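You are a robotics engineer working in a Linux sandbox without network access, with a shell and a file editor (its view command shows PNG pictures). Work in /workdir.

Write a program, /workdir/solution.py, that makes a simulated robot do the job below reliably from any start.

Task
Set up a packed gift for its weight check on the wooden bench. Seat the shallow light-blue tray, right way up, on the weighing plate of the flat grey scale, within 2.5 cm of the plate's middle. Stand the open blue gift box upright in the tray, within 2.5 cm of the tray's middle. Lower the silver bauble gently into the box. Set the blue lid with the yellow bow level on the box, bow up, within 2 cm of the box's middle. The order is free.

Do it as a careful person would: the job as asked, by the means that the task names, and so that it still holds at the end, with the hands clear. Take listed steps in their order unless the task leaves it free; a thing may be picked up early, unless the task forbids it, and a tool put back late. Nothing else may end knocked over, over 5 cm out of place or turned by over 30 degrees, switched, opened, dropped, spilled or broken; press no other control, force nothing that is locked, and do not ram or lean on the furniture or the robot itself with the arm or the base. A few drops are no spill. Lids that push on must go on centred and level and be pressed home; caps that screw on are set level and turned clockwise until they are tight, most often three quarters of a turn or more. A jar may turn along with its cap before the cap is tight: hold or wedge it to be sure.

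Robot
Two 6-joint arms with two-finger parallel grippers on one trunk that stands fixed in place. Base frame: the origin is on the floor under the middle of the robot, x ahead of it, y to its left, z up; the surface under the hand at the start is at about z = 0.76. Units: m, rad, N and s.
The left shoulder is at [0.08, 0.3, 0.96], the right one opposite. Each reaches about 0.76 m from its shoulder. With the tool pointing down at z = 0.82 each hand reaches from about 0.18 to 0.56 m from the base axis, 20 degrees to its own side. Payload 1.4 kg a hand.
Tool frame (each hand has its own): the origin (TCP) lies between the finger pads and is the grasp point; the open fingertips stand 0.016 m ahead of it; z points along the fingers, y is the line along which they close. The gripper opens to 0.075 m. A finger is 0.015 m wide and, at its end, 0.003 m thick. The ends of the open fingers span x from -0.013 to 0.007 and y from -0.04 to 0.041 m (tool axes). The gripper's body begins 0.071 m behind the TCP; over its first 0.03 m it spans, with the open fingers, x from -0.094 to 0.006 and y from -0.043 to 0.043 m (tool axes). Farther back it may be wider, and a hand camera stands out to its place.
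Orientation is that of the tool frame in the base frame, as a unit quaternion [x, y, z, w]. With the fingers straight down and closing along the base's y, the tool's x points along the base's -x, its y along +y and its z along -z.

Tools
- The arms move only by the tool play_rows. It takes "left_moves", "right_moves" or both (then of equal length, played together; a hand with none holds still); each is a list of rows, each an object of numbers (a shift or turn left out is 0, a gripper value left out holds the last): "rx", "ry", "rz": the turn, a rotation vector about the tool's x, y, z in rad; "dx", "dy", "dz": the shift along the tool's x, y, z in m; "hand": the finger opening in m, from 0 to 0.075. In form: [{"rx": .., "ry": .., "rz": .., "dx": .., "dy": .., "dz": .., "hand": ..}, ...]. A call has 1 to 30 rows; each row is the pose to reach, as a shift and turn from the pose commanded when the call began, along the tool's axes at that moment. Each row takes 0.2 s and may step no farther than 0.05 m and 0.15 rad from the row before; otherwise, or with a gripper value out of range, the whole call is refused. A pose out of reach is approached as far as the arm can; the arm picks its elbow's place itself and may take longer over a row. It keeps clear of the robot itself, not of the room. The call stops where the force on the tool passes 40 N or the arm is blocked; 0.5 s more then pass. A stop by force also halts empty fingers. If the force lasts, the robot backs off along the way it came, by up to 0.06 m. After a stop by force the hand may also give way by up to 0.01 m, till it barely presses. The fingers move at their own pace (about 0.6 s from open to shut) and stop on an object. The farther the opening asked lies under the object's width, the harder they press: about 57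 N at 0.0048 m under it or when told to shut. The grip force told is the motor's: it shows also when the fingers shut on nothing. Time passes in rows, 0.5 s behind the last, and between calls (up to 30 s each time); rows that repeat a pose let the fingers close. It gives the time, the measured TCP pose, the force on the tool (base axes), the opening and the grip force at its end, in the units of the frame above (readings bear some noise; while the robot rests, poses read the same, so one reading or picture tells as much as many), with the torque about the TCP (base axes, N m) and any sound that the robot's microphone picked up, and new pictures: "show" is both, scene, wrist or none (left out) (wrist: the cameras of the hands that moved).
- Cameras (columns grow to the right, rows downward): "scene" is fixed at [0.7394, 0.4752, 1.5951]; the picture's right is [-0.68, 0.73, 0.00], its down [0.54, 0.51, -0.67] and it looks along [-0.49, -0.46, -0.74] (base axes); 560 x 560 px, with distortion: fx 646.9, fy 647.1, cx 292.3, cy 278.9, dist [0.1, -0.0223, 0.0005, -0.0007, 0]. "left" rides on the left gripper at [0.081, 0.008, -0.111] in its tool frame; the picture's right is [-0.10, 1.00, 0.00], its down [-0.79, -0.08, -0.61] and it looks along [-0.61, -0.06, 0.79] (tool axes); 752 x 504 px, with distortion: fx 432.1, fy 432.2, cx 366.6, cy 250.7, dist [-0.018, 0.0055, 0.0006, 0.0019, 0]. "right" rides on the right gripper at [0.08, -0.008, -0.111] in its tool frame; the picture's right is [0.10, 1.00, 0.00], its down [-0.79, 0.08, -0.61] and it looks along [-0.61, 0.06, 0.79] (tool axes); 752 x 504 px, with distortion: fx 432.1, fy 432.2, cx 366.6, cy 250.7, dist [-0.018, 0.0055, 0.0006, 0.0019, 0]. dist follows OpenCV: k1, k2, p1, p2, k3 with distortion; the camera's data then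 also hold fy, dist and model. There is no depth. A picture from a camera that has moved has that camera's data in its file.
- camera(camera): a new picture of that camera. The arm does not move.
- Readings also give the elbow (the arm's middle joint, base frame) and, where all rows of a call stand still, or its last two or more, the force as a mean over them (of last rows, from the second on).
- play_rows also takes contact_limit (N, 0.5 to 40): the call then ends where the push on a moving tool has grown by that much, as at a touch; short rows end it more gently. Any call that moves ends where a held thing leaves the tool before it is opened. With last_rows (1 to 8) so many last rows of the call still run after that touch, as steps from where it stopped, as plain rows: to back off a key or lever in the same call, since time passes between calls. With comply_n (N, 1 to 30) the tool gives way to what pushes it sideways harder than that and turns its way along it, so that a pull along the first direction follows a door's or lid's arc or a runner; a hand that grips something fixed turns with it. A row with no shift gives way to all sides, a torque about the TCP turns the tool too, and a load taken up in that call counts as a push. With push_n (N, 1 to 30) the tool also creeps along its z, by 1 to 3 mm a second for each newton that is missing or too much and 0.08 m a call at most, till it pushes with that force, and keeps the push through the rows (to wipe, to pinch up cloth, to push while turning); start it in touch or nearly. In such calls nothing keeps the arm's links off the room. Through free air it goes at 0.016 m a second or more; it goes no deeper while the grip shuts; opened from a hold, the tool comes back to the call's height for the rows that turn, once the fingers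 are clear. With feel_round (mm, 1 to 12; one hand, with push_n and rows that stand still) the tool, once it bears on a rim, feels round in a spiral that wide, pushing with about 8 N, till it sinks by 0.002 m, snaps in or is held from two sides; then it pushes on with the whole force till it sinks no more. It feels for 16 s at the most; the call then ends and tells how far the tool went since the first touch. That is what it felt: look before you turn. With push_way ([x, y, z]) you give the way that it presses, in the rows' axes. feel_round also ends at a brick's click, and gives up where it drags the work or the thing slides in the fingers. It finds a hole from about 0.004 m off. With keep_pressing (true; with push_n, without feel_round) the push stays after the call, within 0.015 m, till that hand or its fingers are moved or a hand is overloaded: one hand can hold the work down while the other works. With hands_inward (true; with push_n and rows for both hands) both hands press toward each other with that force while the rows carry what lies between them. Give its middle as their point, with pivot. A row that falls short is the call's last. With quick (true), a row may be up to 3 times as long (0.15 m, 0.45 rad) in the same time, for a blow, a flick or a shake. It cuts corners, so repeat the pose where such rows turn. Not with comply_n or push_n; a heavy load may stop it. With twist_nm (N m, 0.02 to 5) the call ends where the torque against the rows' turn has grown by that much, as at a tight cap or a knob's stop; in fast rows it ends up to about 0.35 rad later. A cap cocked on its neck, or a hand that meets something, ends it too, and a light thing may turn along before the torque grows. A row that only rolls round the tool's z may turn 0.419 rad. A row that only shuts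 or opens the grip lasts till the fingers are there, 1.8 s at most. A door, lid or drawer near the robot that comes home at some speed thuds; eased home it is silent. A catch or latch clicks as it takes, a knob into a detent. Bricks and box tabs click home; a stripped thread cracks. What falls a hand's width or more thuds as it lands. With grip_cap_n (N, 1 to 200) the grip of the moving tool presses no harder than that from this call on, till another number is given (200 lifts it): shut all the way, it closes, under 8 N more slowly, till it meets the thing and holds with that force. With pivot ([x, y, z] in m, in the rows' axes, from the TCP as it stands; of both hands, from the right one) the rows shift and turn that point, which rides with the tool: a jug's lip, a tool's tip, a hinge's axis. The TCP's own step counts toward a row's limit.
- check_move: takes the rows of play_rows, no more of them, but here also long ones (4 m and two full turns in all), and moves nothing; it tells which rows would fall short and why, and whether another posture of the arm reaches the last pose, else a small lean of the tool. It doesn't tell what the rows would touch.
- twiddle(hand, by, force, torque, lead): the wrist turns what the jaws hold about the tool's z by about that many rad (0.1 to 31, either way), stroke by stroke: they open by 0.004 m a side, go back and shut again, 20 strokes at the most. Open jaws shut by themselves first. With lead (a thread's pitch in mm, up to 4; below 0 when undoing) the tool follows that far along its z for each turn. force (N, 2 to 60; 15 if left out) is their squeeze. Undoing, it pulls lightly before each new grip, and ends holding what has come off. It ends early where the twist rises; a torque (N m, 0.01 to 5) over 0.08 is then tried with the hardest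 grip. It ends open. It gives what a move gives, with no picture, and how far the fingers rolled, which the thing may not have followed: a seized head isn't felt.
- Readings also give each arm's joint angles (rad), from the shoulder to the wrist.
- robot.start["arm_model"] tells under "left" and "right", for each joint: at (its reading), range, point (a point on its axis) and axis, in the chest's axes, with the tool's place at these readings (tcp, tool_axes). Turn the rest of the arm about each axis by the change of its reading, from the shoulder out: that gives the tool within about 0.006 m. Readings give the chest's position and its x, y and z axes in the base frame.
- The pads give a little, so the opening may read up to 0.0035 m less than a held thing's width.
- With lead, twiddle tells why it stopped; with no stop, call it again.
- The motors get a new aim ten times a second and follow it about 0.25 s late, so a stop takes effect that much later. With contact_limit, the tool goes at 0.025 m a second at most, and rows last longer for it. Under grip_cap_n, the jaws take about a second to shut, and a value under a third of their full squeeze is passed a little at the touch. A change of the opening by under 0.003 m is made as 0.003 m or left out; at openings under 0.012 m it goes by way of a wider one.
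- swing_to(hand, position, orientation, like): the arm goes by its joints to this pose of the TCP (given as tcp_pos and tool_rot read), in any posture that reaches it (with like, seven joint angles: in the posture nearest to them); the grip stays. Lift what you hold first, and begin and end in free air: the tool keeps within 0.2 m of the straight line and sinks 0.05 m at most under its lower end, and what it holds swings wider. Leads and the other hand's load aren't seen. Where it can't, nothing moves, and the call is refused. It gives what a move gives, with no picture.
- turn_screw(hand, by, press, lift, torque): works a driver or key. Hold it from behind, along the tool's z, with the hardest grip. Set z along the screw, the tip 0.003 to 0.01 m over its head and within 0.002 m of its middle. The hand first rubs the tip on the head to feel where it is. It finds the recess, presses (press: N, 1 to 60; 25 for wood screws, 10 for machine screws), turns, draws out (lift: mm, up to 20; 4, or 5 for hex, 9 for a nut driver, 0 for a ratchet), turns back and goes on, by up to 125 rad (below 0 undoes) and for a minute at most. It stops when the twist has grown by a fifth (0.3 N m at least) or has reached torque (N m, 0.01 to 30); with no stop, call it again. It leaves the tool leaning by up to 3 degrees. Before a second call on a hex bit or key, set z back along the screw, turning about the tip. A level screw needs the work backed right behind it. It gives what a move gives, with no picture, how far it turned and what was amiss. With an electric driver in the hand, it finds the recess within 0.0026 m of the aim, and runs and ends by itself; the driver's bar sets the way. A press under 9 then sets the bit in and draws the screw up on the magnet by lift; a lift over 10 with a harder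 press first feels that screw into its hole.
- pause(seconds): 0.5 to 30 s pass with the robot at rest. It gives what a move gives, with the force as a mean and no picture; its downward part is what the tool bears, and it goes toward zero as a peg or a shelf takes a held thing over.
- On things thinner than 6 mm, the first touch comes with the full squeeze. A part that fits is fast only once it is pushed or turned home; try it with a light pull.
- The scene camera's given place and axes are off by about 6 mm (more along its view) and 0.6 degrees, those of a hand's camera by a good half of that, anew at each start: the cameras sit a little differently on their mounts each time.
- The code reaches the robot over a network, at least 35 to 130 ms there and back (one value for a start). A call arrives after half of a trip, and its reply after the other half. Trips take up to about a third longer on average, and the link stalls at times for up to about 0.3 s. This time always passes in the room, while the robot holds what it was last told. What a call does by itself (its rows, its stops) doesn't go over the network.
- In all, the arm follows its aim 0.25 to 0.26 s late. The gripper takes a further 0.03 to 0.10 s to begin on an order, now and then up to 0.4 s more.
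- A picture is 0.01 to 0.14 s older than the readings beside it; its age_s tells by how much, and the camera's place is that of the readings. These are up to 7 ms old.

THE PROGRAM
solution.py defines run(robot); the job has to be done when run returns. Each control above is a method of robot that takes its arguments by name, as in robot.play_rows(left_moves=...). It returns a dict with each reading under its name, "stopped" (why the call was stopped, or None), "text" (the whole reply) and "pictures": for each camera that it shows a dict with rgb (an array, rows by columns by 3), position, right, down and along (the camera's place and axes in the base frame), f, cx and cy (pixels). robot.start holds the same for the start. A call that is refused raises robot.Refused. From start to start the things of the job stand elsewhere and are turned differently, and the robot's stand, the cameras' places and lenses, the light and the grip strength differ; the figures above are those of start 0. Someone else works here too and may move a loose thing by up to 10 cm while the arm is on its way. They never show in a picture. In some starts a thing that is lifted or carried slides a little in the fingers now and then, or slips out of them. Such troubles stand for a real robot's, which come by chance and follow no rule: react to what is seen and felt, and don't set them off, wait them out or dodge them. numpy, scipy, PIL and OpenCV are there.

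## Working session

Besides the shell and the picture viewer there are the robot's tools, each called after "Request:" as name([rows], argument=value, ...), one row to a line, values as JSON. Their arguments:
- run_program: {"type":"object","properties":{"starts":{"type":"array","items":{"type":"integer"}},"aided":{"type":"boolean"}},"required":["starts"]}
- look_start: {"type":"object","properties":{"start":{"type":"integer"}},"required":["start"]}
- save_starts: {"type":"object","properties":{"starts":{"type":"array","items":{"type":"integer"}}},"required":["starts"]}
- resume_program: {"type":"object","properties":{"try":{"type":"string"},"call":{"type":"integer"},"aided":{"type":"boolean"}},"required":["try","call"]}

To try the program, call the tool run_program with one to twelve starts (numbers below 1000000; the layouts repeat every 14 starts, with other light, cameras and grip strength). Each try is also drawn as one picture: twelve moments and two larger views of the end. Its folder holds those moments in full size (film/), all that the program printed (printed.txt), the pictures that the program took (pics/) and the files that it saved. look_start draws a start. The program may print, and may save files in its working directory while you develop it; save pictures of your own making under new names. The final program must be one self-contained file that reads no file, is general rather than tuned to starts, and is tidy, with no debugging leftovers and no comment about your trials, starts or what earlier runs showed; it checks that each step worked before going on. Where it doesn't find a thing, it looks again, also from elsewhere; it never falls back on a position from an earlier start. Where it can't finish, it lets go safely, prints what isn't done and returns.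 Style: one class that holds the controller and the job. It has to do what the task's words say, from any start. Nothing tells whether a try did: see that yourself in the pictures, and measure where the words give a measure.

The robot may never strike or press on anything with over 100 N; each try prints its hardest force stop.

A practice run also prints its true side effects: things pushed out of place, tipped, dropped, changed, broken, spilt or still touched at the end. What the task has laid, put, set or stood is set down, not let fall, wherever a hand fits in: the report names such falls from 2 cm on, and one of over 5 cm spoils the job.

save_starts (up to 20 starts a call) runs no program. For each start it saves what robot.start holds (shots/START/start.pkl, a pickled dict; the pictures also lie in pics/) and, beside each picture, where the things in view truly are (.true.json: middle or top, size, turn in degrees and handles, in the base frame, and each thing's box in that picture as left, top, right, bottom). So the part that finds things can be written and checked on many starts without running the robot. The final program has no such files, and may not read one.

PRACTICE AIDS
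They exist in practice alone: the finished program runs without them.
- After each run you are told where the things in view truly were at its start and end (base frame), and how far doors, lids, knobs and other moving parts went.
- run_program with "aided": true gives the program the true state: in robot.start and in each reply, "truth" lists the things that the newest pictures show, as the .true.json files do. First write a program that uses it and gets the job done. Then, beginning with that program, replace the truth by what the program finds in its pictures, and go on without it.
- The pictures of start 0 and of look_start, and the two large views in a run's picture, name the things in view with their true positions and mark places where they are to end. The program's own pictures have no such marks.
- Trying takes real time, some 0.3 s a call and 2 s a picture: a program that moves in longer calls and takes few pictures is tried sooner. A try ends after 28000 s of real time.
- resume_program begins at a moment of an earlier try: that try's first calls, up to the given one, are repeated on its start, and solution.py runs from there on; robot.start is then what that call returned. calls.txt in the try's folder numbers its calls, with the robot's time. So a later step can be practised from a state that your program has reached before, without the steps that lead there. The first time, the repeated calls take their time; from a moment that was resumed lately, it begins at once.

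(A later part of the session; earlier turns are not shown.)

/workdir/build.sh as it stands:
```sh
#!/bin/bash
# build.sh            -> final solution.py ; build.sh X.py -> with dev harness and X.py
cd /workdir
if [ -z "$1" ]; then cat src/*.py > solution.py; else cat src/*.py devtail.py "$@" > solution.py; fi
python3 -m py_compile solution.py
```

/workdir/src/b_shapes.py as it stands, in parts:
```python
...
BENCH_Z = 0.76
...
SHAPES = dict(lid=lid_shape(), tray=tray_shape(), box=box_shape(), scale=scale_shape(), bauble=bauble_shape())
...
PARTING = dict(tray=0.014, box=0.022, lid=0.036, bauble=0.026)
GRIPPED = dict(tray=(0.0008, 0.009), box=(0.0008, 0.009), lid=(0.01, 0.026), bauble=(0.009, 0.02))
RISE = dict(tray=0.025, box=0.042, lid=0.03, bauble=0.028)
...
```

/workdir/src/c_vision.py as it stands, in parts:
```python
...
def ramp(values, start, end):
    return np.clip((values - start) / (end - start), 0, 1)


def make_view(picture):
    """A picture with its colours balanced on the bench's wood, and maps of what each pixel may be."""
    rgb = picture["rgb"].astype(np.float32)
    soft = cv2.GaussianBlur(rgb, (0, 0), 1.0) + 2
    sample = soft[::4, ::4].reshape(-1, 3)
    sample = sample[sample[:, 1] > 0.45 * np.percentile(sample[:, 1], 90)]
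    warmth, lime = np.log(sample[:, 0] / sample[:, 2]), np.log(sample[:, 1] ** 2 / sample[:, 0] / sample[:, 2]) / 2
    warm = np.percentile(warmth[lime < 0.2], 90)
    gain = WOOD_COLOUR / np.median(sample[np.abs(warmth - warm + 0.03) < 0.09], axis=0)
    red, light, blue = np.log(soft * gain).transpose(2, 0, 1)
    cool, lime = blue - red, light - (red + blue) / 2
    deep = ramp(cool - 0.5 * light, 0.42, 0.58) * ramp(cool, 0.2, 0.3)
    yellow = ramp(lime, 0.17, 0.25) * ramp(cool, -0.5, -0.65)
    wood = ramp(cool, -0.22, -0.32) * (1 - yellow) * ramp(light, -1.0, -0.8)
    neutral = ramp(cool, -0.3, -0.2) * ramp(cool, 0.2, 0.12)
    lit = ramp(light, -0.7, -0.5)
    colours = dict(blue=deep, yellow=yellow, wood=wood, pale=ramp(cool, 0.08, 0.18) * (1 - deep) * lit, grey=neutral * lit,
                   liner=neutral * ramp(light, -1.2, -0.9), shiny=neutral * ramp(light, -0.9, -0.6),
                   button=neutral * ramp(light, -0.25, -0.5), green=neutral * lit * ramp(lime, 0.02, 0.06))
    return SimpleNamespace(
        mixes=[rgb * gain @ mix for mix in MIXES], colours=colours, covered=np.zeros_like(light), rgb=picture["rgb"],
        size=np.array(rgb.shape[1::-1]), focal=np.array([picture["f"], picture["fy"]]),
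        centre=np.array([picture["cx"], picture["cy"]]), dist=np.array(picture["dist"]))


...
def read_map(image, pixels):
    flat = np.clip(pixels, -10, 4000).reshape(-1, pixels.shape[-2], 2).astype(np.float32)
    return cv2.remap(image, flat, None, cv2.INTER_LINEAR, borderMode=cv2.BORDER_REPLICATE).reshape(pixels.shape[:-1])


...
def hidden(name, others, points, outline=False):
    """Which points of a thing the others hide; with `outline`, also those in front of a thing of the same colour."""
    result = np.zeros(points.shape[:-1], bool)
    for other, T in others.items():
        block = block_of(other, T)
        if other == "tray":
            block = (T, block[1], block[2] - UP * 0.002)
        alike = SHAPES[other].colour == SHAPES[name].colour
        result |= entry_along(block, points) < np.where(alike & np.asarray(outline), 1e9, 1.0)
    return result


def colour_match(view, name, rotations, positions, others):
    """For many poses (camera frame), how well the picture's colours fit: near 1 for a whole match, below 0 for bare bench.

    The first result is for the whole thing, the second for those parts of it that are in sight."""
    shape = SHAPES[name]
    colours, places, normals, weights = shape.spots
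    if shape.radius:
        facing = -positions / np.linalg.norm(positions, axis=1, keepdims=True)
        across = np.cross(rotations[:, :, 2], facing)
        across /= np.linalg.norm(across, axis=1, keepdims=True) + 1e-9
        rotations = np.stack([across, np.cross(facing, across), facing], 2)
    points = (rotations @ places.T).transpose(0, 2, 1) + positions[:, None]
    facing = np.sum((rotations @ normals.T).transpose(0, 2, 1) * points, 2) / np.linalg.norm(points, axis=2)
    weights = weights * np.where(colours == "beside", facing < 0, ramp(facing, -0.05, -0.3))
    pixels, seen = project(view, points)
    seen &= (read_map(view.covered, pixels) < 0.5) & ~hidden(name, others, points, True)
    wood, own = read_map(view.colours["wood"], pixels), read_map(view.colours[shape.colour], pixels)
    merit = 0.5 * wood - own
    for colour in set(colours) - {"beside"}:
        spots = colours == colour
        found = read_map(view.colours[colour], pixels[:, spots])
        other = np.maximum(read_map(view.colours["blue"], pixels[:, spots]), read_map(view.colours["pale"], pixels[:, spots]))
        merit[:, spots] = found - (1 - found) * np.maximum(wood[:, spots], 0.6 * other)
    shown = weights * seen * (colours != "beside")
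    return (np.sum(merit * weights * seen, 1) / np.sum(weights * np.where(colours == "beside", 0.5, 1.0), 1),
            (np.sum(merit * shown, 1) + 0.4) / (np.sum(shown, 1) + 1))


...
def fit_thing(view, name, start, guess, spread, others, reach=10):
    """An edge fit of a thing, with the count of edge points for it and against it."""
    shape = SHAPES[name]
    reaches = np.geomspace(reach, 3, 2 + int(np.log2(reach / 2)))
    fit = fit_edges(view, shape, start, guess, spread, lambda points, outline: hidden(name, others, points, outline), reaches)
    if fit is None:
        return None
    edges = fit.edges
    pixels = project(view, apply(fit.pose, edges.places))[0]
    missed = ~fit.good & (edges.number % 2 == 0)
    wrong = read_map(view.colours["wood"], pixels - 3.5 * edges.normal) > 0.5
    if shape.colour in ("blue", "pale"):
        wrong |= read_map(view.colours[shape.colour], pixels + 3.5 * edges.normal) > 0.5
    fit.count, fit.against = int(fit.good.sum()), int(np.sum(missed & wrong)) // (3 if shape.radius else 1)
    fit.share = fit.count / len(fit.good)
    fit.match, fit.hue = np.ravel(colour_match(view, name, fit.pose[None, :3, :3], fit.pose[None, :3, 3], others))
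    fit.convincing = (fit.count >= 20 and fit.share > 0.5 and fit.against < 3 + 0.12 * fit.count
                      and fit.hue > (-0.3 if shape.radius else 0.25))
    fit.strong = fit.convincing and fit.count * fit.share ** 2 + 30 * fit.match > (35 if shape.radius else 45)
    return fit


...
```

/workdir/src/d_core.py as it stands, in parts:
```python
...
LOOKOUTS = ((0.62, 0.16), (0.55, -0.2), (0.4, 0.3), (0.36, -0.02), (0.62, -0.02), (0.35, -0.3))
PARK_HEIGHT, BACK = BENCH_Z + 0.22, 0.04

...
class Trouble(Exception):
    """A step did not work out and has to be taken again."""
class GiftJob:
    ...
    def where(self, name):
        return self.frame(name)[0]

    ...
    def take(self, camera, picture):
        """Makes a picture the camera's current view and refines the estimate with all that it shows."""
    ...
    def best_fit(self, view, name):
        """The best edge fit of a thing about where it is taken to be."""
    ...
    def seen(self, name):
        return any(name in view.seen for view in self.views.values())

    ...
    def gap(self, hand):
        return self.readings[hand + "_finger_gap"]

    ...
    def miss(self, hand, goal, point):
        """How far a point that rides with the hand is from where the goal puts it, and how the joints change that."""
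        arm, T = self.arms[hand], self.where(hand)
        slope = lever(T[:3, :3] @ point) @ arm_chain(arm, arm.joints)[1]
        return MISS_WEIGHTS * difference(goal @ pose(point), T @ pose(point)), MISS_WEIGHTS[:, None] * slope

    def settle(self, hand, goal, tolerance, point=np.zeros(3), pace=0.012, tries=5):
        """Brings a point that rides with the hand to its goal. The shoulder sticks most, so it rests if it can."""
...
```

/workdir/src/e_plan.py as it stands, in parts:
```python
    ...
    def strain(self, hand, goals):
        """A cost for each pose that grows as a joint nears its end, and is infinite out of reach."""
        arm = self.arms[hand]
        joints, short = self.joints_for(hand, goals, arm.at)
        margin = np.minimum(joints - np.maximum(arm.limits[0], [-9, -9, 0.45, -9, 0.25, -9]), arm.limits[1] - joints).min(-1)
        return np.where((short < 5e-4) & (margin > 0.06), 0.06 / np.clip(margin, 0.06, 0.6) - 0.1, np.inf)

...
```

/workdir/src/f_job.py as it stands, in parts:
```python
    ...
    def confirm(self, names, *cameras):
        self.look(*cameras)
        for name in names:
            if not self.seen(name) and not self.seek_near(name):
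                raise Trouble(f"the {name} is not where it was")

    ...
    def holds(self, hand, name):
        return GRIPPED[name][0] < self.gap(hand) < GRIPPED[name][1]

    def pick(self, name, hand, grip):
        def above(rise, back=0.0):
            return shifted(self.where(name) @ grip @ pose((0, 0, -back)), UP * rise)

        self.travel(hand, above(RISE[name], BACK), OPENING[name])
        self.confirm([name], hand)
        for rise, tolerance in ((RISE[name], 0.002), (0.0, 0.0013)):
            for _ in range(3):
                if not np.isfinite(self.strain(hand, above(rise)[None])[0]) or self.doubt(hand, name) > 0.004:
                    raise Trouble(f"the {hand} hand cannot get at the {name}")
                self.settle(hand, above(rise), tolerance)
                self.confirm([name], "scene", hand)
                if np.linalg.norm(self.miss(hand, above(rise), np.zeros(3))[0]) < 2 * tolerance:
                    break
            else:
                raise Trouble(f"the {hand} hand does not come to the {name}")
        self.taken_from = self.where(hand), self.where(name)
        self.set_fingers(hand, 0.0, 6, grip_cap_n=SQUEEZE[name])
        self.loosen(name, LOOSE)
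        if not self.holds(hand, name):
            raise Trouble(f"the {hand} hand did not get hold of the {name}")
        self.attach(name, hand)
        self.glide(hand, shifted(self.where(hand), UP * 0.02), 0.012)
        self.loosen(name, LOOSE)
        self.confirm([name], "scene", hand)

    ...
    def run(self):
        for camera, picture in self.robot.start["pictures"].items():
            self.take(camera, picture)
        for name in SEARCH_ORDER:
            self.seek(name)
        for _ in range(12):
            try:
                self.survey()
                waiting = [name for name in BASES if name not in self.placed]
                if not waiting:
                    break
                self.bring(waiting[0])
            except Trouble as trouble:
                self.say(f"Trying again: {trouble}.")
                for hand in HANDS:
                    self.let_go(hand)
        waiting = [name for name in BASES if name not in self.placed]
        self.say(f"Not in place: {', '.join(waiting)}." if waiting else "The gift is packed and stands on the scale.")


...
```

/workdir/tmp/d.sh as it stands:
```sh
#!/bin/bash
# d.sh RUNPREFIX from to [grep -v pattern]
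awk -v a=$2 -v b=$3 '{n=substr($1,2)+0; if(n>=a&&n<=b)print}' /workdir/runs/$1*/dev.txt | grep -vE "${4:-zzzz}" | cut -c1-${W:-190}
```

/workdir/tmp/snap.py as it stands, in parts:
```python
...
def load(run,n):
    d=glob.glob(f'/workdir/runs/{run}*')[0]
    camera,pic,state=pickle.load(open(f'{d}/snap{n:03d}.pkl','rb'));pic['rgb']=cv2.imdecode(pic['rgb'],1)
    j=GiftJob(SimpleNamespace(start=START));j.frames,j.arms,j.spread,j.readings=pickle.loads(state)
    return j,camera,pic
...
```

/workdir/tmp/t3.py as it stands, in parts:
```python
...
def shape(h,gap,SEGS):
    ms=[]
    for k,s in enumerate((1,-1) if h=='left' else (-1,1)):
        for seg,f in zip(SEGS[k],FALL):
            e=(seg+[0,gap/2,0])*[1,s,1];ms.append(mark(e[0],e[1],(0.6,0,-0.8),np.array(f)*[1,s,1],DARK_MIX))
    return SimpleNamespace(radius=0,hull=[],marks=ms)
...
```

View /workdir/tmp/a.png

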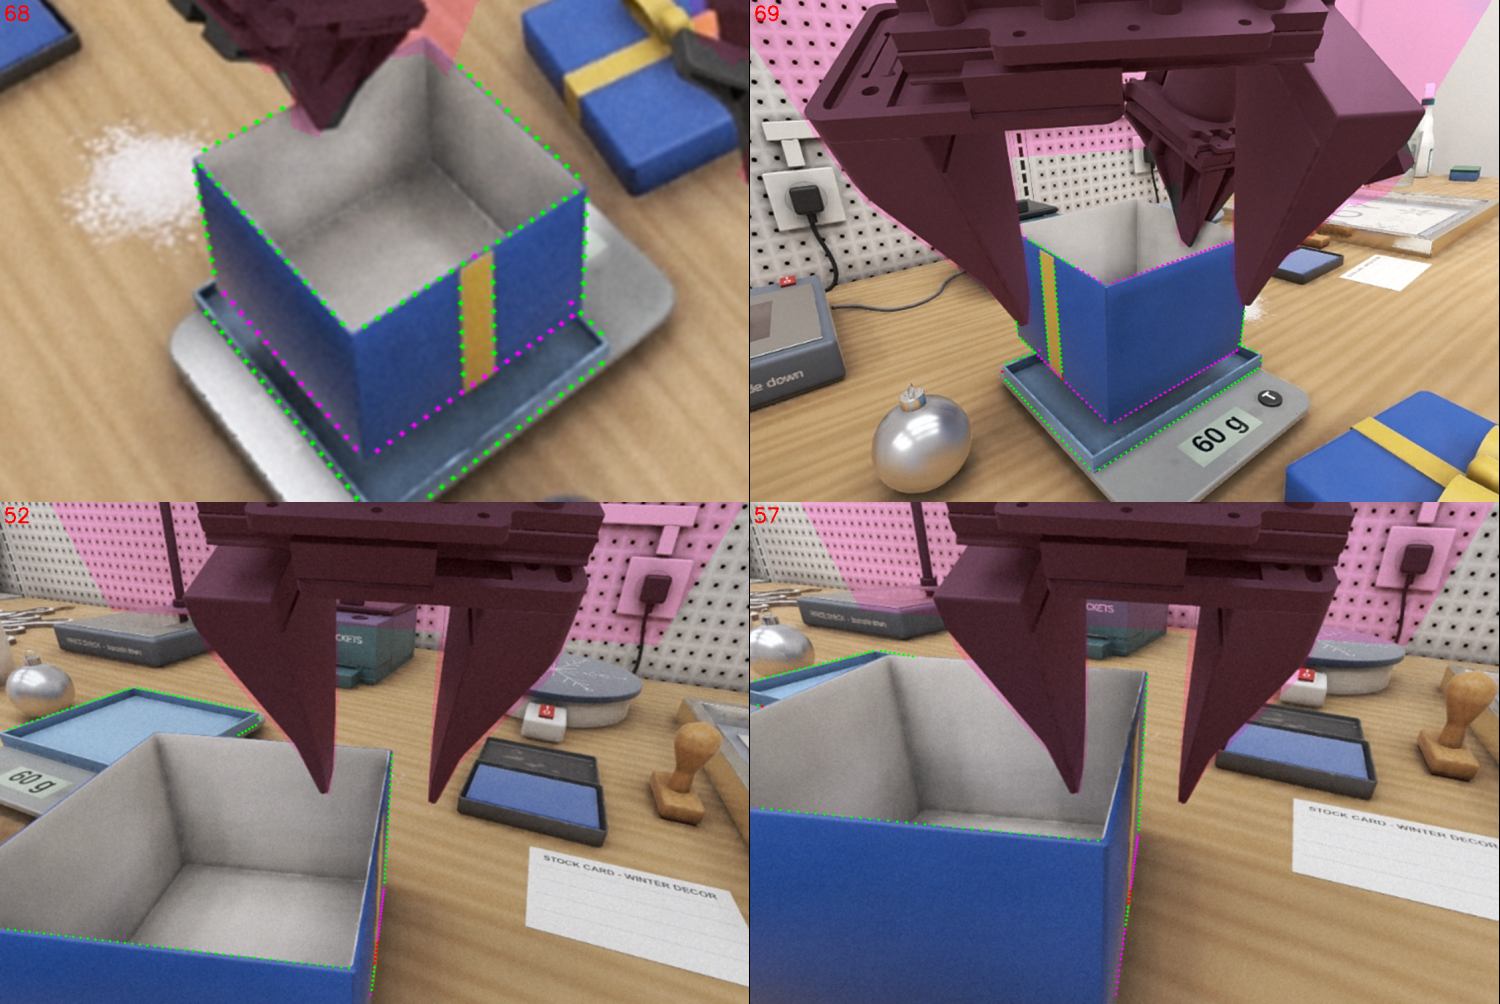

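```bash
cd /workdir; python3 - <<'E'
p='/workdir/src/c_vision.py';s=open(p).read()
s=s.replace('''        alike = SHAPES[other].colour == SHAPES[name].colour
''','''        alike = SHAPES[other].colour == SHAPES[name].colour or (name, other) == ("box", "tray")
''')
s=s.replace('''        found = read_map(view.colours[colour], pixels[:, spots])
        other = np.maximum(read_map(view.colours["blue"], pixels[:, spots]), read_map(view.colours["pale"], pixels[:, spots]))
        merit[:, spots] = found - (1 - found) * np.maximum(wood[:, spots], 0.6 * other)
''','''        found, blue, pale = (read_map(view.colours[key], pixels[:, spots]) for key in (colour, "blue", "pale"))
        if colour == "pale" and "box" in others:
            shaded = np.linalg.norm(points[:, spots] - others["box"][:3, 3], axis=-1) < 0.14
            found = np.where(shaded, read_map(view.colours["bluish"], pixels[:, spots]), found)
        merit[:, spots] = found - (1 - found) * np.maximum(wood[:, spots], 0.6 * np.maximum(blue, pale))
''')
s=s.replace('''pale=ramp(cool, 0.08, 0.18) * (1 - deep) * lit, grey=neutral * lit,
''','''bluish=bluish, pale=bluish * (1 - deep) * lit, grey=neutral * lit,
''').replace('''    lit = ramp(light, -0.7, -0.5)
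''','''    lit, bluish = ramp(light, -0.7, -0.5), ramp(cool, 0.08, 0.18)
''')
s=s.replace('''    wrong = read_map(view.colours["wood"], pixels - 3.5 * edges.normal) > 0.5
''','''    # Near their foot the glossy blue walls mirror the bench, and an edge may not show.
    faint = missed & (edges.places[:, 2] < 1e-4) & (shape.colour == "blue")
    wrong = (read_map(view.colours["wood"], pixels - 3.5 * edges.normal) > 0.5) & ~faint
''').replace("fit.share = fit.count / len(fit.good)","fit.share = fit.count / (len(fit.good) - 0.6 * faint.sum())")
open(p,'w').write(s)
p='/workdir/src/f_job.py';s=open(p).read()
s=s.replace('''        return GRIPPED[name][0] < self.gap(hand) < GRIPPED[name][1]''','''        least, most = GRIPPED[name]
        return least <= self.gap(hand) < most and self.readings[hand + "_grip_force"] > 4''')
s=s.replace("for _ in range(12):","for _ in range(ROUNDS):")
open(p,'w').write(s)
p='/workdir/src/b_shapes.py';s=open(p).read()
s=s.replace("tray=(0.0008, 0.009), box=(0.0008, 0.009)","tray=(0.0002, 0.009), box=(0.0002, 0.009)")
open(p,'w').write(s)
p='/workdir/src/d_core.py';s=open(p).read()
s=s.replace("PARK_HEIGHT, BACK = BENCH_Z + 0.22, 0.04","PARK_HEIGHT, BACK, ROUNDS = BENCH_Z + 0.22, 0.04, 14")
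open(p,'w').write(s)
E
cat > tmp/rej.py <<'E'
# rej.py RUN from to thing...: replays snapshots, prints fits of those things
__name__='x';exec(open('/workdir/tmp/snap.py').read())
run=sys.argv[1];a,b=int(sys.argv[2]),int(sys.argv[3]);names=sys.argv[4:]
for f in sorted(glob.glob(f'/workdir/runs/{run}*/snap???.pkl')):
    n=int(f[-7:-4])
    if a<=n<=b:
        j,camera,pic=load(run,n);j.take(camera,pic);v=j.views[camera];txt=''
        for m in names:
            f=v.seen.get(m) or j.best_fit(v,m)
            if f is not None:txt+=(' %s:%d/%d/%.2f/%.2f/%.2f' if m in v.seen else ' (%s:%d/%d/%.2f/%.2f/%.2f)')%(m,f.count,f.against,f.share,f.match,f.hue)+('/s%.0f'%f.surprise if m in v.seen else '')
        print(n,camera[0],txt)
E
python3 tmp/rej.py 010_start2 49 110 box tray;  tmp/d.sh 010_start7 0 140 "glide|truth scale|look scene" | grep -A70 "PLAN box" | head -70
```

```text
49 r  box:86/0/0.92/0.47/0.98/s4 tray:86/0/1.00/0.47/0.52/s2
51 s  box:97/0/0.97/0.98/0.98/s1 tray:78/0/1.00/0.73/0.82/s7
52 r  box:78/0/0.88/0.48/0.98/s3 tray:59/0/1.00/0.38/0.43/s3
56 s  box:90/0/0.96/0.91/0.98/s1 tray:75/0/1.00/0.73/0.83/s3
57 r  box:74/0/0.84/0.46/0.96/s4 (tray:31/0/1.00/0.05/0.09)
60 s  box:84/0/0.91/0.91/0.99/s0 tray:75/0/1.00/0.73/0.82/s3
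61 r  box:59/0/0.86/0.46/0.97/s2 (tray:9/0/1.00/0.02/0.40)
68 s  box:86/0/0.99/0.37/0.92/s2 tray:45/0/1.00/0.25/0.95/s1
69 l  box:103/1/1.00/0.52/0.99/s2 tray:74/0/0.99/0.24/0.95/s4
82 s  box:101/0/0.97/0.98/0.97/s0 tray:76/0/1.00/0.72/0.81/s3
83 l  box:57/2/0.99/0.34/0.96/s1 (tray:15/0/1.00/0.12/0.55)
84 r  box:101/0/1.00/0.89/0.99/s2 tray:39/0/1.00/0.32/0.61/s1
87 r  box:89/0/0.92/0.49/0.98/s3 tray:61/0/1.00/0.49/0.52/s1
89 s  box:97/0/0.97/0.98/0.98/s1 tray:76/0/1.00/0.72/0.82/s2
90 r  box:79/0/0.90/0.46/0.97/s3 tray:59/0/1.00/0.38/0.43/s1
92 s  box:91/0/0.96/0.91/0.98/s1 tray:74/0/1.00/0.73/0.83/s2
93 r  box:74/0/0.84/0.44/0.96/s3 (tray:32/0/1.00/0.05/0.09)
96 s  box:82/0/0.90/0.90/0.99/s0 tray:73/0/1.00/0.73/0.82/s2
97 r  box:56/0/0.84/0.44/0.97/s3 (tray:13/0/1.00/0.02/0.40)
104 s  box:87/0/1.00/0.40/0.92/s3 tray:44/0/0.98/0.27/0.96/s1
105 l  box:101/1/1.00/0.55/0.98/s2 tray:75/0/0.99/0.26/0.89/s8
#51 PLAN box right tilt 37 hd -7>-1 at [-12. -64.] c0.69
#54 look right pic 25  (tray:31/3/0.79/0.05) box:93/0/0.94/0.98/s10 (scale:21/0/0.54/-0.11)
#54    truth box [0.537, -0.223, 0.808] [0.76, 0.857] -7.0 0 est [ 538.5 -227.1  760.1] yaw -7.5 lean 0.1
#54 SAY Trying again: the right hand cannot get at the box.
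#55 SURVEY
#59 look left pic 27  lid:122/3/0.95/0.83/s14 (tray:16/0/1.00/0.73) box:54/0/1.00/0.98/s8 scale:20/0/1.00/0.85/s3 (bauble:19/0/0.86/0.51)
#60 look right pic 28  lid:119/1/0.93/0.77/s1 box:71/0/0.87/0.95/s1 (scale:18/0/0.95/0.70)
#60    truth tray [0.604, 0.031, 0.784] [0.778, 0.79] -90.0 0 est [607.8  27.2 777.9] yaw 89.1 lean 0.2
#60    truth box [0.537, -0.223, 0.808] [0.76, 0.857] -7.0 0 est [ 538.3 -226.6  760. ] yaw -7.6 lean 0.1
#60    truth bauble [0.696, 0.167, 0.797] [0.76, 0.835] 9.0 0 est [703.3 162.  789.9] yaw 0.4 lean 0.0
#60    truth lid [0.351, 0.03, 0.786] [0.76, 0.812] -21.0 0 est [356.7  29.4 759.7] yaw -21.8 lean 0.0
#60 placed {'tray'}
#60 PLAN box right tilt 37 hd -8>-1 at [-12. -64.] c0.71
#63 look right pic 29  (tray:40/0/1.00/0.24) box:86/8/0.91/0.98/s3 (scale:31/0/0.72/0.05)
#63    truth box [0.537, -0.223, 0.808] [0.76, 0.857] -7.0 0 est [ 538.3 -226.7  760. ] yaw -7.6 lean 0.1
#64 settle 1 calls miss 1.0
#66 look right pic 31  box:78/3/0.86/0.98/s4
#66    truth box [0.537, -0.223, 0.808] [0.76, 0.857] -7.0 0 est [ 538.5 -226.7  760. ] yaw -7.6 lean 0.1
#67 settle 1 calls miss 1.2
#69 look right pic 33  (box:56/1/0.54/0.90)
#69    truth box [0.537, -0.223, 0.808] [0.76, 0.857] -7.0 0 est [ 538.5 -226.6  760. ] yaw -7.5 lean 0.1
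#70 fingers right 0.0 {'grip_cap_n': 25} -> 0.0025 23.8 
#73 look right pic 35  (box:43/0/0.52/0.83)
#73    truth box [0.532, -0.224, 0.823] [0.774, 0.873] -6.0 1 est [ 532.5 -227.5  775.3] yaw -7.5 lean 1.4
#73    in hand [ 0.1 -1.1 -2.3  0.1 -0.4 -0.1]
#80 look left pic 37  lid:39/0/1.00/0.53/s0 (tray:39/0/1.00/-0.48) box:143/15/0.83/0.90/s3 scale:92/0/0.76/0.80/s5 bauble:61/1/0.92/0.70/s1
#80 seek_near tray False
#80    truth tray [0.604, 0.031, 0.784] [0.778, 0.79] -90.0 0 est [607.   26.6 777.8] yaw 89.1 lean 0.2
#80    truth box [0.605, 0.025, 0.859] [0.801, 0.916] 0.0 7 est [615.3  20.6 810.8] yaw -0.5 lean 7.8
#80    in hand [ 1.3  0.4 -1.4  0.7  0.3 -0.6]
#80    rel box [-5.8 -8.5 31. ] yaw 0.4 lean 7.7 doubt 1.1
#80 SAY Trying again: the tray is not where it was.
#88 fingers right 0.022 {} -> 0.0216 0.1 
#89 SURVEY
#93 look left pic 39  lid:125/3/0.95/0.83/s2 tray:25/0/1.00/0.73/s3 box:54/0/1.00/0.98/s3 scale:21/0/1.00/0.88/s4 bauble:20/0/0.87/0.58/s3
#94 look right pic 40  lid:119/1/0.94/0.77/s0 box:69/0/0.95/0.97/s2 (scale:17/0/0.89/0.70)
#94    truth tray [0.604, 0.031, 0.784] [0.778, 0.79] -90.0 0 est [607.1  26.6 778.2] yaw 89.1 lean 0.2
#94    truth box [0.538, -0.222, 0.809] [0.76, 0.857] -6.0 0 est [ 537.4 -226.4  759.8] yaw -7.5 lean 0.4
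#94    truth bauble [0.696, 0.167, 0.797] [0.76, 0.835] 9.0 0 est [702.1 161.3 790. ] yaw 0.4 lean 0.0
#94    truth lid [0.351, 0.03, 0.786] [0.76, 0.812] -21.0 0 est [355.3  29.1 759.7] yaw -21.9 lean 0.0
#94 placed {'tray'}
#94 PLAN box right tilt 37 hd -7>-1 at [-12. -64.] c0.71
#97 look right pic 41  (tray:40/0/0.95/0.24) box:85/8/0.90/0.98/s2 (scale:34/0/0.77/0.05)
#97    truth box [0.538, -0.222, 0.809] [0.76, 0.857] -6.0 0 est [ 537.4 -226.5  759.9] yaw -7.5 lean 0.4
#98 settle 1 calls miss 1.3
#100 look right pic 43  (tray:7/0/1.00/0.42) box:78/7/0.86/0.98/s5 (scale:7/0/1.00/0.40)
#100    truth box [0.538, -0.222, 0.809] [0.76, 0.857] -6.0 0 est [ 537.4 -226.5  759.8] yaw -7.5 lean 0.4
#101 settle 1 calls miss 0.8
#103 look right pic 45  (box:60/12/0.59/0.97)
#103    truth box [0.538, -0.222, 0.809] [0.76, 0.857] -6.0 0 est [ 537.3 -226.4  759.7] yaw -7.5 lean 0.5
#104 fingers right 0.0 {'grip_cap_n': 25} -> 0.0025 23.9 
#107 look right pic 47  (box:58/13/0.69/0.96)
#107    truth box [0.533, -0.222, 0.822] [0.772, 0.872] -6.0 1 est [ 531.7 -226.3  774. ] yaw -7.4 lean 1.8
#107    in hand [ 0.3 -1.  -0.6  0.  -0.3 -0. ]
#114 look left pic 49  (lid:33/0/1.00/-0.13) (tray:85/0/1.00/-0.50) (box:143/22/0.81/0.90) scale:93/0/0.77/0.82/s1 bauble:60/1/0.91/0.69/s3
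#114 seek_near box False
#114    truth tray [0.604, 0.031, 0.784] [0.778, 0.79] -90.0 0 est [606.8  26.7 778.2] yaw 89.1 lean 0.3
#114    truth box [0.603, 0.027, 0.86] [0.802, 0.917] 0.0 7 est [611.2  25.6 814.1] yaw -1.1 lean 6.9
#114    in hand [ 0.3 -1.  -0.6  0.  -0.3 -0. ]
#114    rel box [-1.  -4.5 33.9] yaw -0.2 lean 6.7 doubt 5.5
#114 SAY Trying again: the box is not where it was.
#122 fingers right 0.022 {} -> 0.0216 0.1 
#123 SURVEY
#127 look left pic 51  lid:126/3/0.95/0.83/s1 tray:28/0/1.00/0.68/s3 box:55/0/1.00/0.98/s2 scale:23/0/1.00/0.88/s3 (bauble:19/1/0.79/0.49)
#128 look right pic 52  lid:121/0/0.95/0.78/s0 box:70/0/0.96/0.97/s2 (scale:16/0/0.84/0.70)
#128    truth tray [0.604, 0.031, 0.784] [0.778, 0.79] -90.0 0 est [606.8  26.8 778.4] yaw 89.1 lean 0.3
#128    truth box [0.54, -0.223, 0.809] [0.76, 0.857] -6.0 0 est [ 539.2 -227.3  759.9] yaw -7.4 lean 0.3
#128    truth bauble [0.696, 0.167, 0.797] [0.76, 0.835] 9.0 0 est [702.1 161.3 790. ] yaw 0.4 lean 0.0
#128    truth lid [0.351, 0.03, 0.786] [0.76, 0.812] -21.0 0 est [355.2  29.1 759.6] yaw -21.9 lean 0.0
#128 placed {'tray'}
```

```bash
cd /workdir; python3 - <<'E'
p='/workdir/src/f_job.py';s=open(p).read()
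a=s.index("        self.confirm([name], hand)\n        for rise");b=s.index("        self.taken_from =")
s=s[:a]+'''        self.confirm([name], hand)
        for rise, tolerance in ((RISE[name], 0.002), (0.0, 0.0013)):
            for _ in range(3):
                if not np.isfinite(self.strain(hand, above(rise)[None])[0]):
                    raise Trouble(f"the {hand} hand cannot get at the {name}")
                self.settle(hand, above(rise), tolerance)
                self.confirm([name], "scene", hand)
                if np.linalg.norm(self.miss(hand, above(rise), np.zeros(3))[0]) < 2 * tolerance:
                    break
            else:
                raise Trouble(f"the {hand} hand does not come to the {name}")
'''+s[b:]
open(p,'w').write(s)
E
echo "ROUNDS=7" > empty.py; ./build.sh empty.py
```

```text
(no output)
```

Request:
run_program(starts=[2], aided=true)

```text
start 2: the program ran to its end; ended at 267 s after 135 calls; force stops 0; side effects: bauble is still touched; picture: runs/011_start2/film.png
truly, at the start (base frame, m): weighing tray middle [0.391, 0.268, 0.766], turned -90.0 degrees; parcel scale pan top [0.558, -0.02, 0.778], turned -90.0 degrees; gift box middle [0.4, -0.258, 0.808], turned 16.0 degrees; weighing tray floor top [0.391, 0.268, 0.762], turned -90.0 degrees; round bauble middle [0.571, 0.139, 0.797], turned -27.0 degrees; gift box top [0.4, -0.258, 0.764], turned 16.0 degrees; box lid middle [0.282, -0.024, 0.786], turned 79.0 degrees; stock card middle [0.525, -0.45, 0.76], turned -87.0 degrees; parcel scale tare button middle [0.454, -0.075, 0.779], slid to -0.0 (shut 0.0, open 0.002); ink pad middle [0.65, -0.38, 0.768], turned -90.0 degrees; tall glitter penguin middle [0.582, 0.351, 0.942],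 turned -98.0 degrees; parcel scale middle [0.54, -0.02, 0.769], turned -90.0 degrees
truly, at the end (base frame, m): weighing tray middle [0.551, -0.02, 0.784], turned -90.0 degrees; parcel scale pan top [0.558, -0.02, 0.778], turned -90.0 degrees; gift box middle [0.552, -0.016, 0.828], turned 0.0 degrees; round bauble middle [0.55, -0.017, 0.833], turned -27.0 degrees; gift box top [0.552, -0.016, 0.784], turned 0.0 degrees; box lid middle [0.282, -0.024, 0.786], turned 79.0 degrees; parcel scale middle [0.54, -0.02, 0.769], turned -90.0 degrees; top right bench drawer middle [0.47, 0.12, 0.629], slid to 0.0 (shut 0.0, open 0.42); print key middle [0.863, -0.11, 0.849], slid to -0.0 (shut 0.0, open 0.002); tall glitter penguin middle [0.582, 0.351, 0.942], turned -98.0 degrees; ticket printer middle [0.91, -0.08, 0.804], turned -90.0 degrees; stock card middle [0.525, -0.45, 0.76], turned -87.0 degrees; ink pad middle [0.65, -0.38, 0.768], turned -90.0 degrees; printer lid middle [0.953, -0.08, 0.854], turned to -0.0 degrees (shut 0.0, open 100.0); data cable middle [0.934, 0.078, 0.764]; turntable switch middle [0.769, -0.38, 0.788], turned to 9.0 degrees (shut 9.0, open -9.0)
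truly, parts that move: parcel scale tare button slides from 0 (shut) to 2 (open) mm: -0 at the start, -0 to -0 on the way, -0 at the end; top right bench drawer slides from 0 (shut) to 420 (open) mm: 0 at the start, 0 to 0 on the way, 0 at the end; middle right bench drawer slides from 0 (shut) to 420 (open) mm: 0 at the start, 0 to 0 on the way, 0 at the end; printer switch turns from 9 (shut) to -9 (open) degrees: 9 at the start, 9 to 9 on the way, 9 at the end; print key slides from 0 (shut) to 2 (open) mm: -0 at the start, -0 to -0 on the way, -0 at the end; turntable switch turns from 9 (shut) to -9 (open) degrees: 9 at the start, 9 to 9 on the way, 9 at the end; printer lid turns from 0 (shut) to 100 (open) degrees: -0 at the start, -0 to -0 on the way, -0 at the end
Trying again: the tray is not where it was.
Trying again: the bauble is not where it was.
CRASH
```

```bash
cd /workdir; sed -i 's/\$1\*\/dev/$1*\/dev/' tmp/d.sh; tmp/d.sh 011 36 200 "truth scale|glide" | sed -E 's/ (lid|scale):[^ ]*//g' ; tail -12 runs/011*/dev.txt
```

```text
#39 look scene pic 19  tray:39/0/0.95/0.54/s1 box:78/0/0.94/0.91/s0 bauble:33/2/0.73/0.97/s1
#40 look left pic 20  tray:105/0/0.99/0.51/s2 bauble:104/3/0.87/0.79/s1
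#40    truth tray [0.551, -0.016, 0.803] [0.795, 0.812] -90.0 1 est [551.5 -16.3 797.8] yaw 90.1 lean 1.0
#40    in hand [ 0.4 -0.2  0.2 -0.1  0.5  0.3]
#40    rel tray [-3.7 -6.6 19.4] yaw -0.1 lean 1.1 doubt 1.2
#41 settle 1 calls miss 1.5
#42 look scene pic 21  tray:37/0/0.97/0.62/s3 box:77/0/0.94/0.91/s0 bauble:34/1/0.76/0.97/s1
#43 look left pic 22  tray:105/0/0.99/0.50/s3 bauble:107/2/0.89/0.80/s5
#43    truth tray [0.55, -0.017, 0.804] [0.796, 0.812] -90.0 1 est [550.2 -18.4 798.5] yaw 90.0 lean 0.6
#43    in hand [ 0.3 -0.1  0.3 -0.1  0.5  0.2]
#43    rel tray [-1.8 -7.6 20.1] yaw -0.2 lean 0.7 doubt 1.1
#46 settle 3 calls miss 1.7
#47 look scene pic 23  (lid:19/0/0.95/0.83) tray:34/0/0.92/0.61/s0 box:86/0/0.96/0.93/s0 bauble:32/2/0.71/0.96/s1
#48 look left pic 24  tray:99/0/0.94/0.50/s0 bauble:97/3/0.81/0.82/s2
#48    truth tray [0.552, -0.019, 0.797] [0.79, 0.803] -90.0 0 est [551.7 -20.  790.7] yaw 90.2 lean 0.2
#48    in hand [ 0.4 -0.2  0.2 -0.1  0.5  0.3]
#48    rel tray [-0.3 -6.1 12.3] yaw -0.1 lean 0.1 doubt 1.0
#50 fingers left 0.014 {} -> 0.014 0.1 
#52 look left pic 25  tray:121/0/0.99/0.51/s0 bauble:102/3/0.85/0.82/s1
#53 look scene pic 26  tray:38/0/1.00/0.78/s5 box:74/0/0.91/0.91/s0 bauble:36/1/0.80/0.96/s1
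#53    truth tray [0.554, -0.02, 0.784] [0.778, 0.79] -90.0 0 est [554.5 -20.9 778.2] yaw 90.5 lean 1.4
#53    rel tray [ 0.7 -3.7 -0.2] yaw 0.3 lean 1.4 doubt 0.9
#53 SURVEY
#56 look scene pic 27  tray:74/0/1.00/0.80/s2 box:100/0/0.97/0.98/s0 bauble:44/0/0.98/0.97/s0
#57 look left pic 28  (tray:16/0/0.94/0.55) box:59/0/0.97/0.96/s0 bauble:42/1/0.84/0.72/s1
#58 look right pic 29  tray:33/0/1.00/0.59/s17 box:95/0/0.98/0.99/s36
#58    truth tray [0.554, -0.02, 0.784] [0.778, 0.79] -90.0 0 est [554.  -21.3 777.9] yaw 90.3 lean 0.1
#58    truth box [0.4, -0.258, 0.808] [0.76, 0.857] 16.0 0 est [ 399.  -259.3  758.3] yaw 16.7 lean 0.2
#58    truth bauble [0.571, 0.139, 0.797] [0.76, 0.835] -27.0 0 est [571.2 138.9 789.7] yaw 0.2 lean 0.0
#58    truth lid [0.282, -0.024, 0.786] [0.76, 0.812] 79.0 0 est [278.9 -26.3 759.1] yaw 79.0 lean 0.1
#58 placed {'tray'}
#58 PLAN box right tilt 25 hd 17>0 at [ -9. -63.] c0.50
#61 look right pic 30  tray:87/0/0.99/0.52/s1 box:97/0/0.93/0.98/s5 bauble:30/1/0.73/0.81/s5
#61    truth box [0.4, -0.258, 0.808] [0.76, 0.857] 16.0 0 est [ 398.4 -258.7  758.7] yaw 16.5 lean 0.2
#62 settle 1 calls miss 1.6
#63 look scene pic 31  tray:79/0/1.00/0.81/s2 box:95/0/0.96/0.99/s11 bauble:44/0/0.98/0.96/s1
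#64 look right pic 32  tray:68/0/1.00/0.44/s2 box:80/0/0.90/0.98/s4 bauble:27/1/0.71/0.81/s2
#64    truth box [0.4, -0.258, 0.808] [0.76, 0.857] 16.0 0 est [ 400.3 -258.2  758.3] yaw 16.5 lean 0.3
#65 settle 1 calls miss 0.4
#66 look scene pic 33  tray:79/0/1.00/0.83/s2 box:90/0/0.96/0.97/s2 bauble:44/0/0.98/0.96/s1
#67 look right pic 34  (tray:32/0/1.00/0.09) box:78/0/0.86/0.97/s5 (bauble:16/0/0.76/0.71)
#67    truth box [0.4, -0.258, 0.808] [0.76, 0.857] 16.0 0 est [ 400.7 -258.1  758.4] yaw 16.6 lean 0.3
#68 fingers right 0.0 {'grip_cap_n': 25} -> 0.0024 28.4 
#70 look scene pic 35  tray:79/0/1.00/0.83/s2 box:82/0/0.91/0.98/s0 bauble:44/0/0.98/0.96/s0
#71 look right pic 36  (tray:16/0/1.00/0.40) box:57/0/0.84/0.97/s2 bauble:22/0/0.79/0.73/s2
#71    truth box [0.396, -0.257, 0.825] [0.774, 0.875] 16.0 1 est [ 395.8 -257.3  774.4] yaw 16.6 lean 1.3
#71    in hand [-0.8 -0.1 -2.7 -0.1  0.  -0. ]
#77 look scene pic 37  tray:45/0/1.00/0.84/s1 box:88/0/0.98/0.94/s3 bauble:40/0/0.89/0.96/s1
#78 look left pic 38  (lid:18/0/1.00/0.80) tray:78/0/1.00/0.96/s9 box:102/2/0.99/0.97/s3 bauble:66/2/0.87/0.81/s5
#78    truth tray [0.554, -0.02, 0.784] [0.778, 0.79] -90.0 0 est [554.2 -18.5 777.8] yaw 90.2 lean 0.1
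#78    truth box [0.549, -0.017, 0.866] [0.81, 0.922] 0.0 7 est [554.7 -15.2 818.1] yaw 0.4 lean 6.6
#78    in hand [-0.5 -0.2 -3.1 -0.2 -0.2 -0.2]
#78    rel box [ 3.3 -0.7 38.4] yaw 0.2 lean 6.4 doubt 0.6
#80 settle 2 calls miss 1.0
#81 look scene pic 39  tray:45/0/1.00/0.95/s1 box:88/0/0.99/0.95/s3 bauble:40/1/0.89/0.93/s1
#82 look left pic 40  (lid:18/0/1.00/0.80) tray:78/0/0.99/0.97/s3 box:101/0/1.00/0.98/s5 bauble:68/1/0.89/0.81/s2
#82    truth tray [0.554, -0.02, 0.784] [0.778, 0.79] -90.0 0 est [554.2 -18.3 777.8] yaw 90.2 lean 0.2
#82    truth box [0.554, -0.021, 0.863] [0.807, 0.92] 0.0 8 est [560.8 -18.8 815.4] yaw 0.2 lean 7.4
#82    in hand [-0.7  1.  -2.9 -0.3 -0.3 -0.1]
#82    rel box [-0.5 -6.7 35.6] yaw 0.0 lean 7.3 doubt 0.5
#85 settle 3 calls miss 1.2
#86 look scene pic 41  tray:35/0/0.78/0.91/s1 box:78/0/0.96/0.94/s1 bauble:41/0/0.91/0.85/s1
#87 look left pic 42  (lid:18/0/1.00/0.80) tray:74/0/0.99/0.95/s2 box:100/0/1.00/0.98/s5 bauble:67/1/0.88/0.75/s3
#87    truth tray [0.554, -0.02, 0.784] [0.778, 0.79] -90.0 0 est [554.2 -18.  777.9] yaw 90.2 lean 0.2
#87    truth box [0.555, -0.02, 0.841] [0.784, 0.897] 0.0 7 est [561.2 -18.  792.3] yaw -0.1 lean 7.0
#87    in hand [-0.4  1.3 -2.6 -0.3 -0.3 -0. ]
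#87    rel box [-0.  -7.  12.4] yaw -0.2 lean 6.8 doubt 0.5
#91 look scene pic 43  tray:38/0/0.84/0.91/s1 box:77/0/0.97/0.94/s1 bauble:43/0/0.96/0.87/s1
#92 look left pic 44  (lid:18/0/1.00/0.80) tray:62/0/0.95/0.93/s6 box:99/0/0.99/0.98/s5 bauble:67/1/0.88/0.77/s5
#92    truth tray [0.551, -0.02, 0.784] [0.778, 0.79] -90.0 0 est [551.  -17.  778.2] yaw 90.4 lean 0.7
#92    truth box [0.551, -0.017, 0.829] [0.78, 0.879] 0.0 1 est [552.  -15.1 780.2] yaw 0.0 lean 0.5
#92    in hand [ 0.1  0.2 -1.6 -0.3 -0.2 -0. ]
#92    rel box [ 1.9 -1.   0. ] yaw -0.4 lean 0.2 doubt 0.8
#92 FIT_IN box True
#94 fingers right 0.022 {} -> 0.0217 0.0 
#96 look left pic 45  (lid:18/0/1.00/0.80) tray:65/0/0.97/0.93/s3 box:99/0/1.00/0.98/s1 bauble:66/1/0.86/0.76/s5
#97 look scene pic 46  tray:43/0/0.96/0.91/s1 box:83/0/0.97/0.95/s6 bauble:42/0/0.93/0.85/s1
#98 look right pic 47  tray:41/0/1.00/0.85/s1 box:64/1/0.93/0.97/s1
#98    truth box [0.552, -0.016, 0.828] [0.78, 0.877] 0.0 0 est [552.3 -13.2 779.6] yaw 0.5 lean 0.3
#98    rel box [ 3.4 -1.  -0.7] yaw 0.0 lean 0.8 doubt 0.6
#98 SURVEY
#104 look scene pic 48  tray:38/0/0.84/0.91/s1 box:84/0/0.92/0.94/s5 bauble:44/0/0.98/0.86/s1
#105 look left pic 49  (tray:16/0/0.89/0.91) (box:15/0/1.00/0.70) bauble:44/1/0.88/0.63/s2
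#106 look right pic 50  tray:20/0/0.83/0.91/s4 box:27/0/1.00/0.91/s1
#106    truth tray [0.551, -0.02, 0.784] [0.778, 0.79] -90.0 0 est [551.3 -16.6 778. ] yaw 90.4 lean 0.4
#106    truth box [0.552, -0.016, 0.828] [0.78, 0.877] 0.0 0 est [552.6 -13.  780. ] yaw 0.5 lean 0.2
#106    truth bauble [0.571, 0.139, 0.797] [0.76, 0.835] -27.0 0 est [571.5 142.4 789.5] yaw 0.2 lean 0.0
#106    truth lid [0.282, -0.024, 0.786] [0.76, 0.812] 79.0 0 est [281.9 -22.5 758.5] yaw 78.9 lean 0.1
#106 placed {'tray', 'box'}
#106 PLAN bauble left tilt 33 hd -10>-10 at [-10.   2.] c0.64
#110 look left pic 51  tray:39/0/0.97/0.88/s1 box:141/0/1.00/0.98/s3 bauble:56/2/0.80/0.76/s1
#110    truth bauble [0.571, 0.139, 0.797] [0.76, 0.835] -27.0 0 est [571.6 142.4 789.5] yaw 0.2 lean 0.0
#112 settle 2 calls miss 1.7
#113 look scene pic 52  (lid:13/0/0.90/0.68) tray:24/0/0.77/0.85/s1 box:48/0/0.89/0.91/s2 bauble:32/0/0.94/0.87/s1
#114 look left pic 53  tray:43/0/0.93/0.88/s1 box:150/2/0.99/0.96/s1 bauble:67/3/0.79/0.75/s1
#114    truth bauble [0.571, 0.139, 0.797] [0.76, 0.835] -27.0 0 est [571.4 142.4 789.5] yaw 0.2 lean 0.0
#117 settle 3 calls miss 1.0
#118 look scene pic 54  (lid:16/0/0.89/0.67) tray:25/0/0.83/0.80/s1 box:52/0/0.96/0.91/s2 bauble:26/0/0.87/0.89/s1
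#119 look left pic 55  tray:53/0/0.93/0.89/s1 box:128/0/1.00/0.92/s2 bauble:105/2/0.88/0.63/s1
#119    truth bauble [0.571, 0.139, 0.797] [0.76, 0.835] -27.0 0 est [571.3 142.4 789.5] yaw 0.2 lean 0.0
#120 fingers left 0.0 {'grip_cap_n': 15} -> 0.0136 15.6 
#122 look scene pic 56  (lid:18/0/0.93/0.56) tray:21/0/0.75/0.85/s1 box:51/0/0.96/0.91/s1 bauble:26/1/0.79/0.95/s1
#123 look left pic 57  tray:50/0/0.94/0.90/s1 box:159/1/0.99/0.96/s2 bauble:102/2/0.89/0.66/s1
#123    truth bauble [0.568, 0.141, 0.812] [0.774, 0.85] -27.0 1 est [567.9 144.  804.8] yaw 0.2 lean 0.6
#123    in hand [ 1.4  0.3  0.7  0.1 -0.2 -0.2]
#128 look scene pic 58  tray:37/0/0.90/0.91/s1 box:74/0/0.94/0.92/s2 bauble:38/0/0.97/0.96/s2
#129 look left pic 59  bauble:110/0/0.96/0.97/s2
#129    truth box [0.552, -0.016, 0.828] [0.78, 0.877] 0.0 0 est [552.  -13.  779.9] yaw 0.5 lean 0.3
#129    truth bauble [0.551, -0.015, 0.928] [0.885, 0.971] -27.0 10 est [553.4 -12.6 922.4] yaw 0.5 lean 9.6
#129    in hand [ 1.3  0.4  0.6  0.1 -0.2 -0.2]
#129    rel bauble [  0.9   0.8 108.6] yaw 0.0 lean 9.8 doubt 1.5
#129 settle 0 calls miss 1.9
#130 look scene pic 60  tray:39/0/0.93/0.91/s1 box:74/0/0.94/0.92/s2 bauble:39/0/1.00/0.96/s1
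#131 look left pic 61  bauble:111/0/0.97/0.97/s1
#131    truth box [0.552, -0.016, 0.828] [0.78, 0.877] 0.0 0 est [552.  -13.  779.9] yaw 0.6 lean 0.2
#131    truth bauble [0.551, -0.015, 0.928] [0.885, 0.971] -27.0 10 est [553.3 -12.5 922.4] yaw 0.5 lean 9.5
#131    in hand [ 1.3  0.4  0.6  0.1 -0.2 -0.2]
#131    rel bauble [  0.8   0.8 108.5] yaw 0.0 lean 9.8 doubt 1.5
#132 settle 1 calls miss 1.7
#133 look scene pic 62  tray:36/0/0.88/0.91/s1 box:64/0/0.91/0.89/s2
#134 look left pic 63  box:96/10/0.91/0.97/s1
#134 seek_near bauble False
#134    truth box [0.552, -0.016, 0.828] [0.78, 0.877] 0.0 0 est [551.9 -13.2 779.9] yaw 0.6 lean 0.2
#134    truth bauble [0.55, -0.017, 0.833] [0.795, 0.871] -27.0 1 est [549.8 -13.8 825.7] yaw 0.0 lean 0.4
#134    in hand [ 1.2  0.5  0.6  0.  -0.2 -0.2]
#134    rel bauble [-2.3 -0.5 11.8] yaw -0.6 lean 0.2 doubt 1.7
#134 SAY Trying again: the bauble is not where it was.
#135 CRASH Traceback (most recent call last):
    self.let_go(hand)
    ~~~~~~~~~~~^^^^^^
  File "solution.py", line 1370, in let_go
    self.travel(hand, shifted(goal, UP * 0.015))
    ~~~~~~~~~~~^^^^^^^^^^^^^^^^^^^^^^^^^^^^^^^^^
  File "solution.py", line 1166, in travel
    for stop in self.route(hand, goal, gap or 0.0):
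                ~~~~~~~~~~^^^^^^^^^^^^^^^^^^^^^^^^
  File "solution.py", line 1163, in route
    raise Trouble(f"the {hand} hand has no clear way")
<run_path>.Trouble: the left hand has no clear way
```

```bash
cd /workdir; python3 tmp/snap.py 011 133 134 box -n; cp tmp/a.png tmp/b.png; python3 tmp/snap.py 007 160 161 162 157 box -n; python3 - <<'E'
import cv2,numpy as np
a=cv2.imread('/workdir/tmp/b.png');b=cv2.imread('/workdir/tmp/a.png');cv2.imwrite('/workdir/tmp/a.png',np.vstack([a,b]))
E
```

```text
133 scene  box:64/0/0.91/0.13/0.89
134 left  box:96/10/0.91/0.44/0.97
160 right  box:106/0/1.00/0.54/0.97
161 left  (box:36/5/0.35/0.18/0.09)
162 scene  box:61/0/0.76/0.12/0.87
157 scene  box:59/0/0.91/0.08/0.63
```

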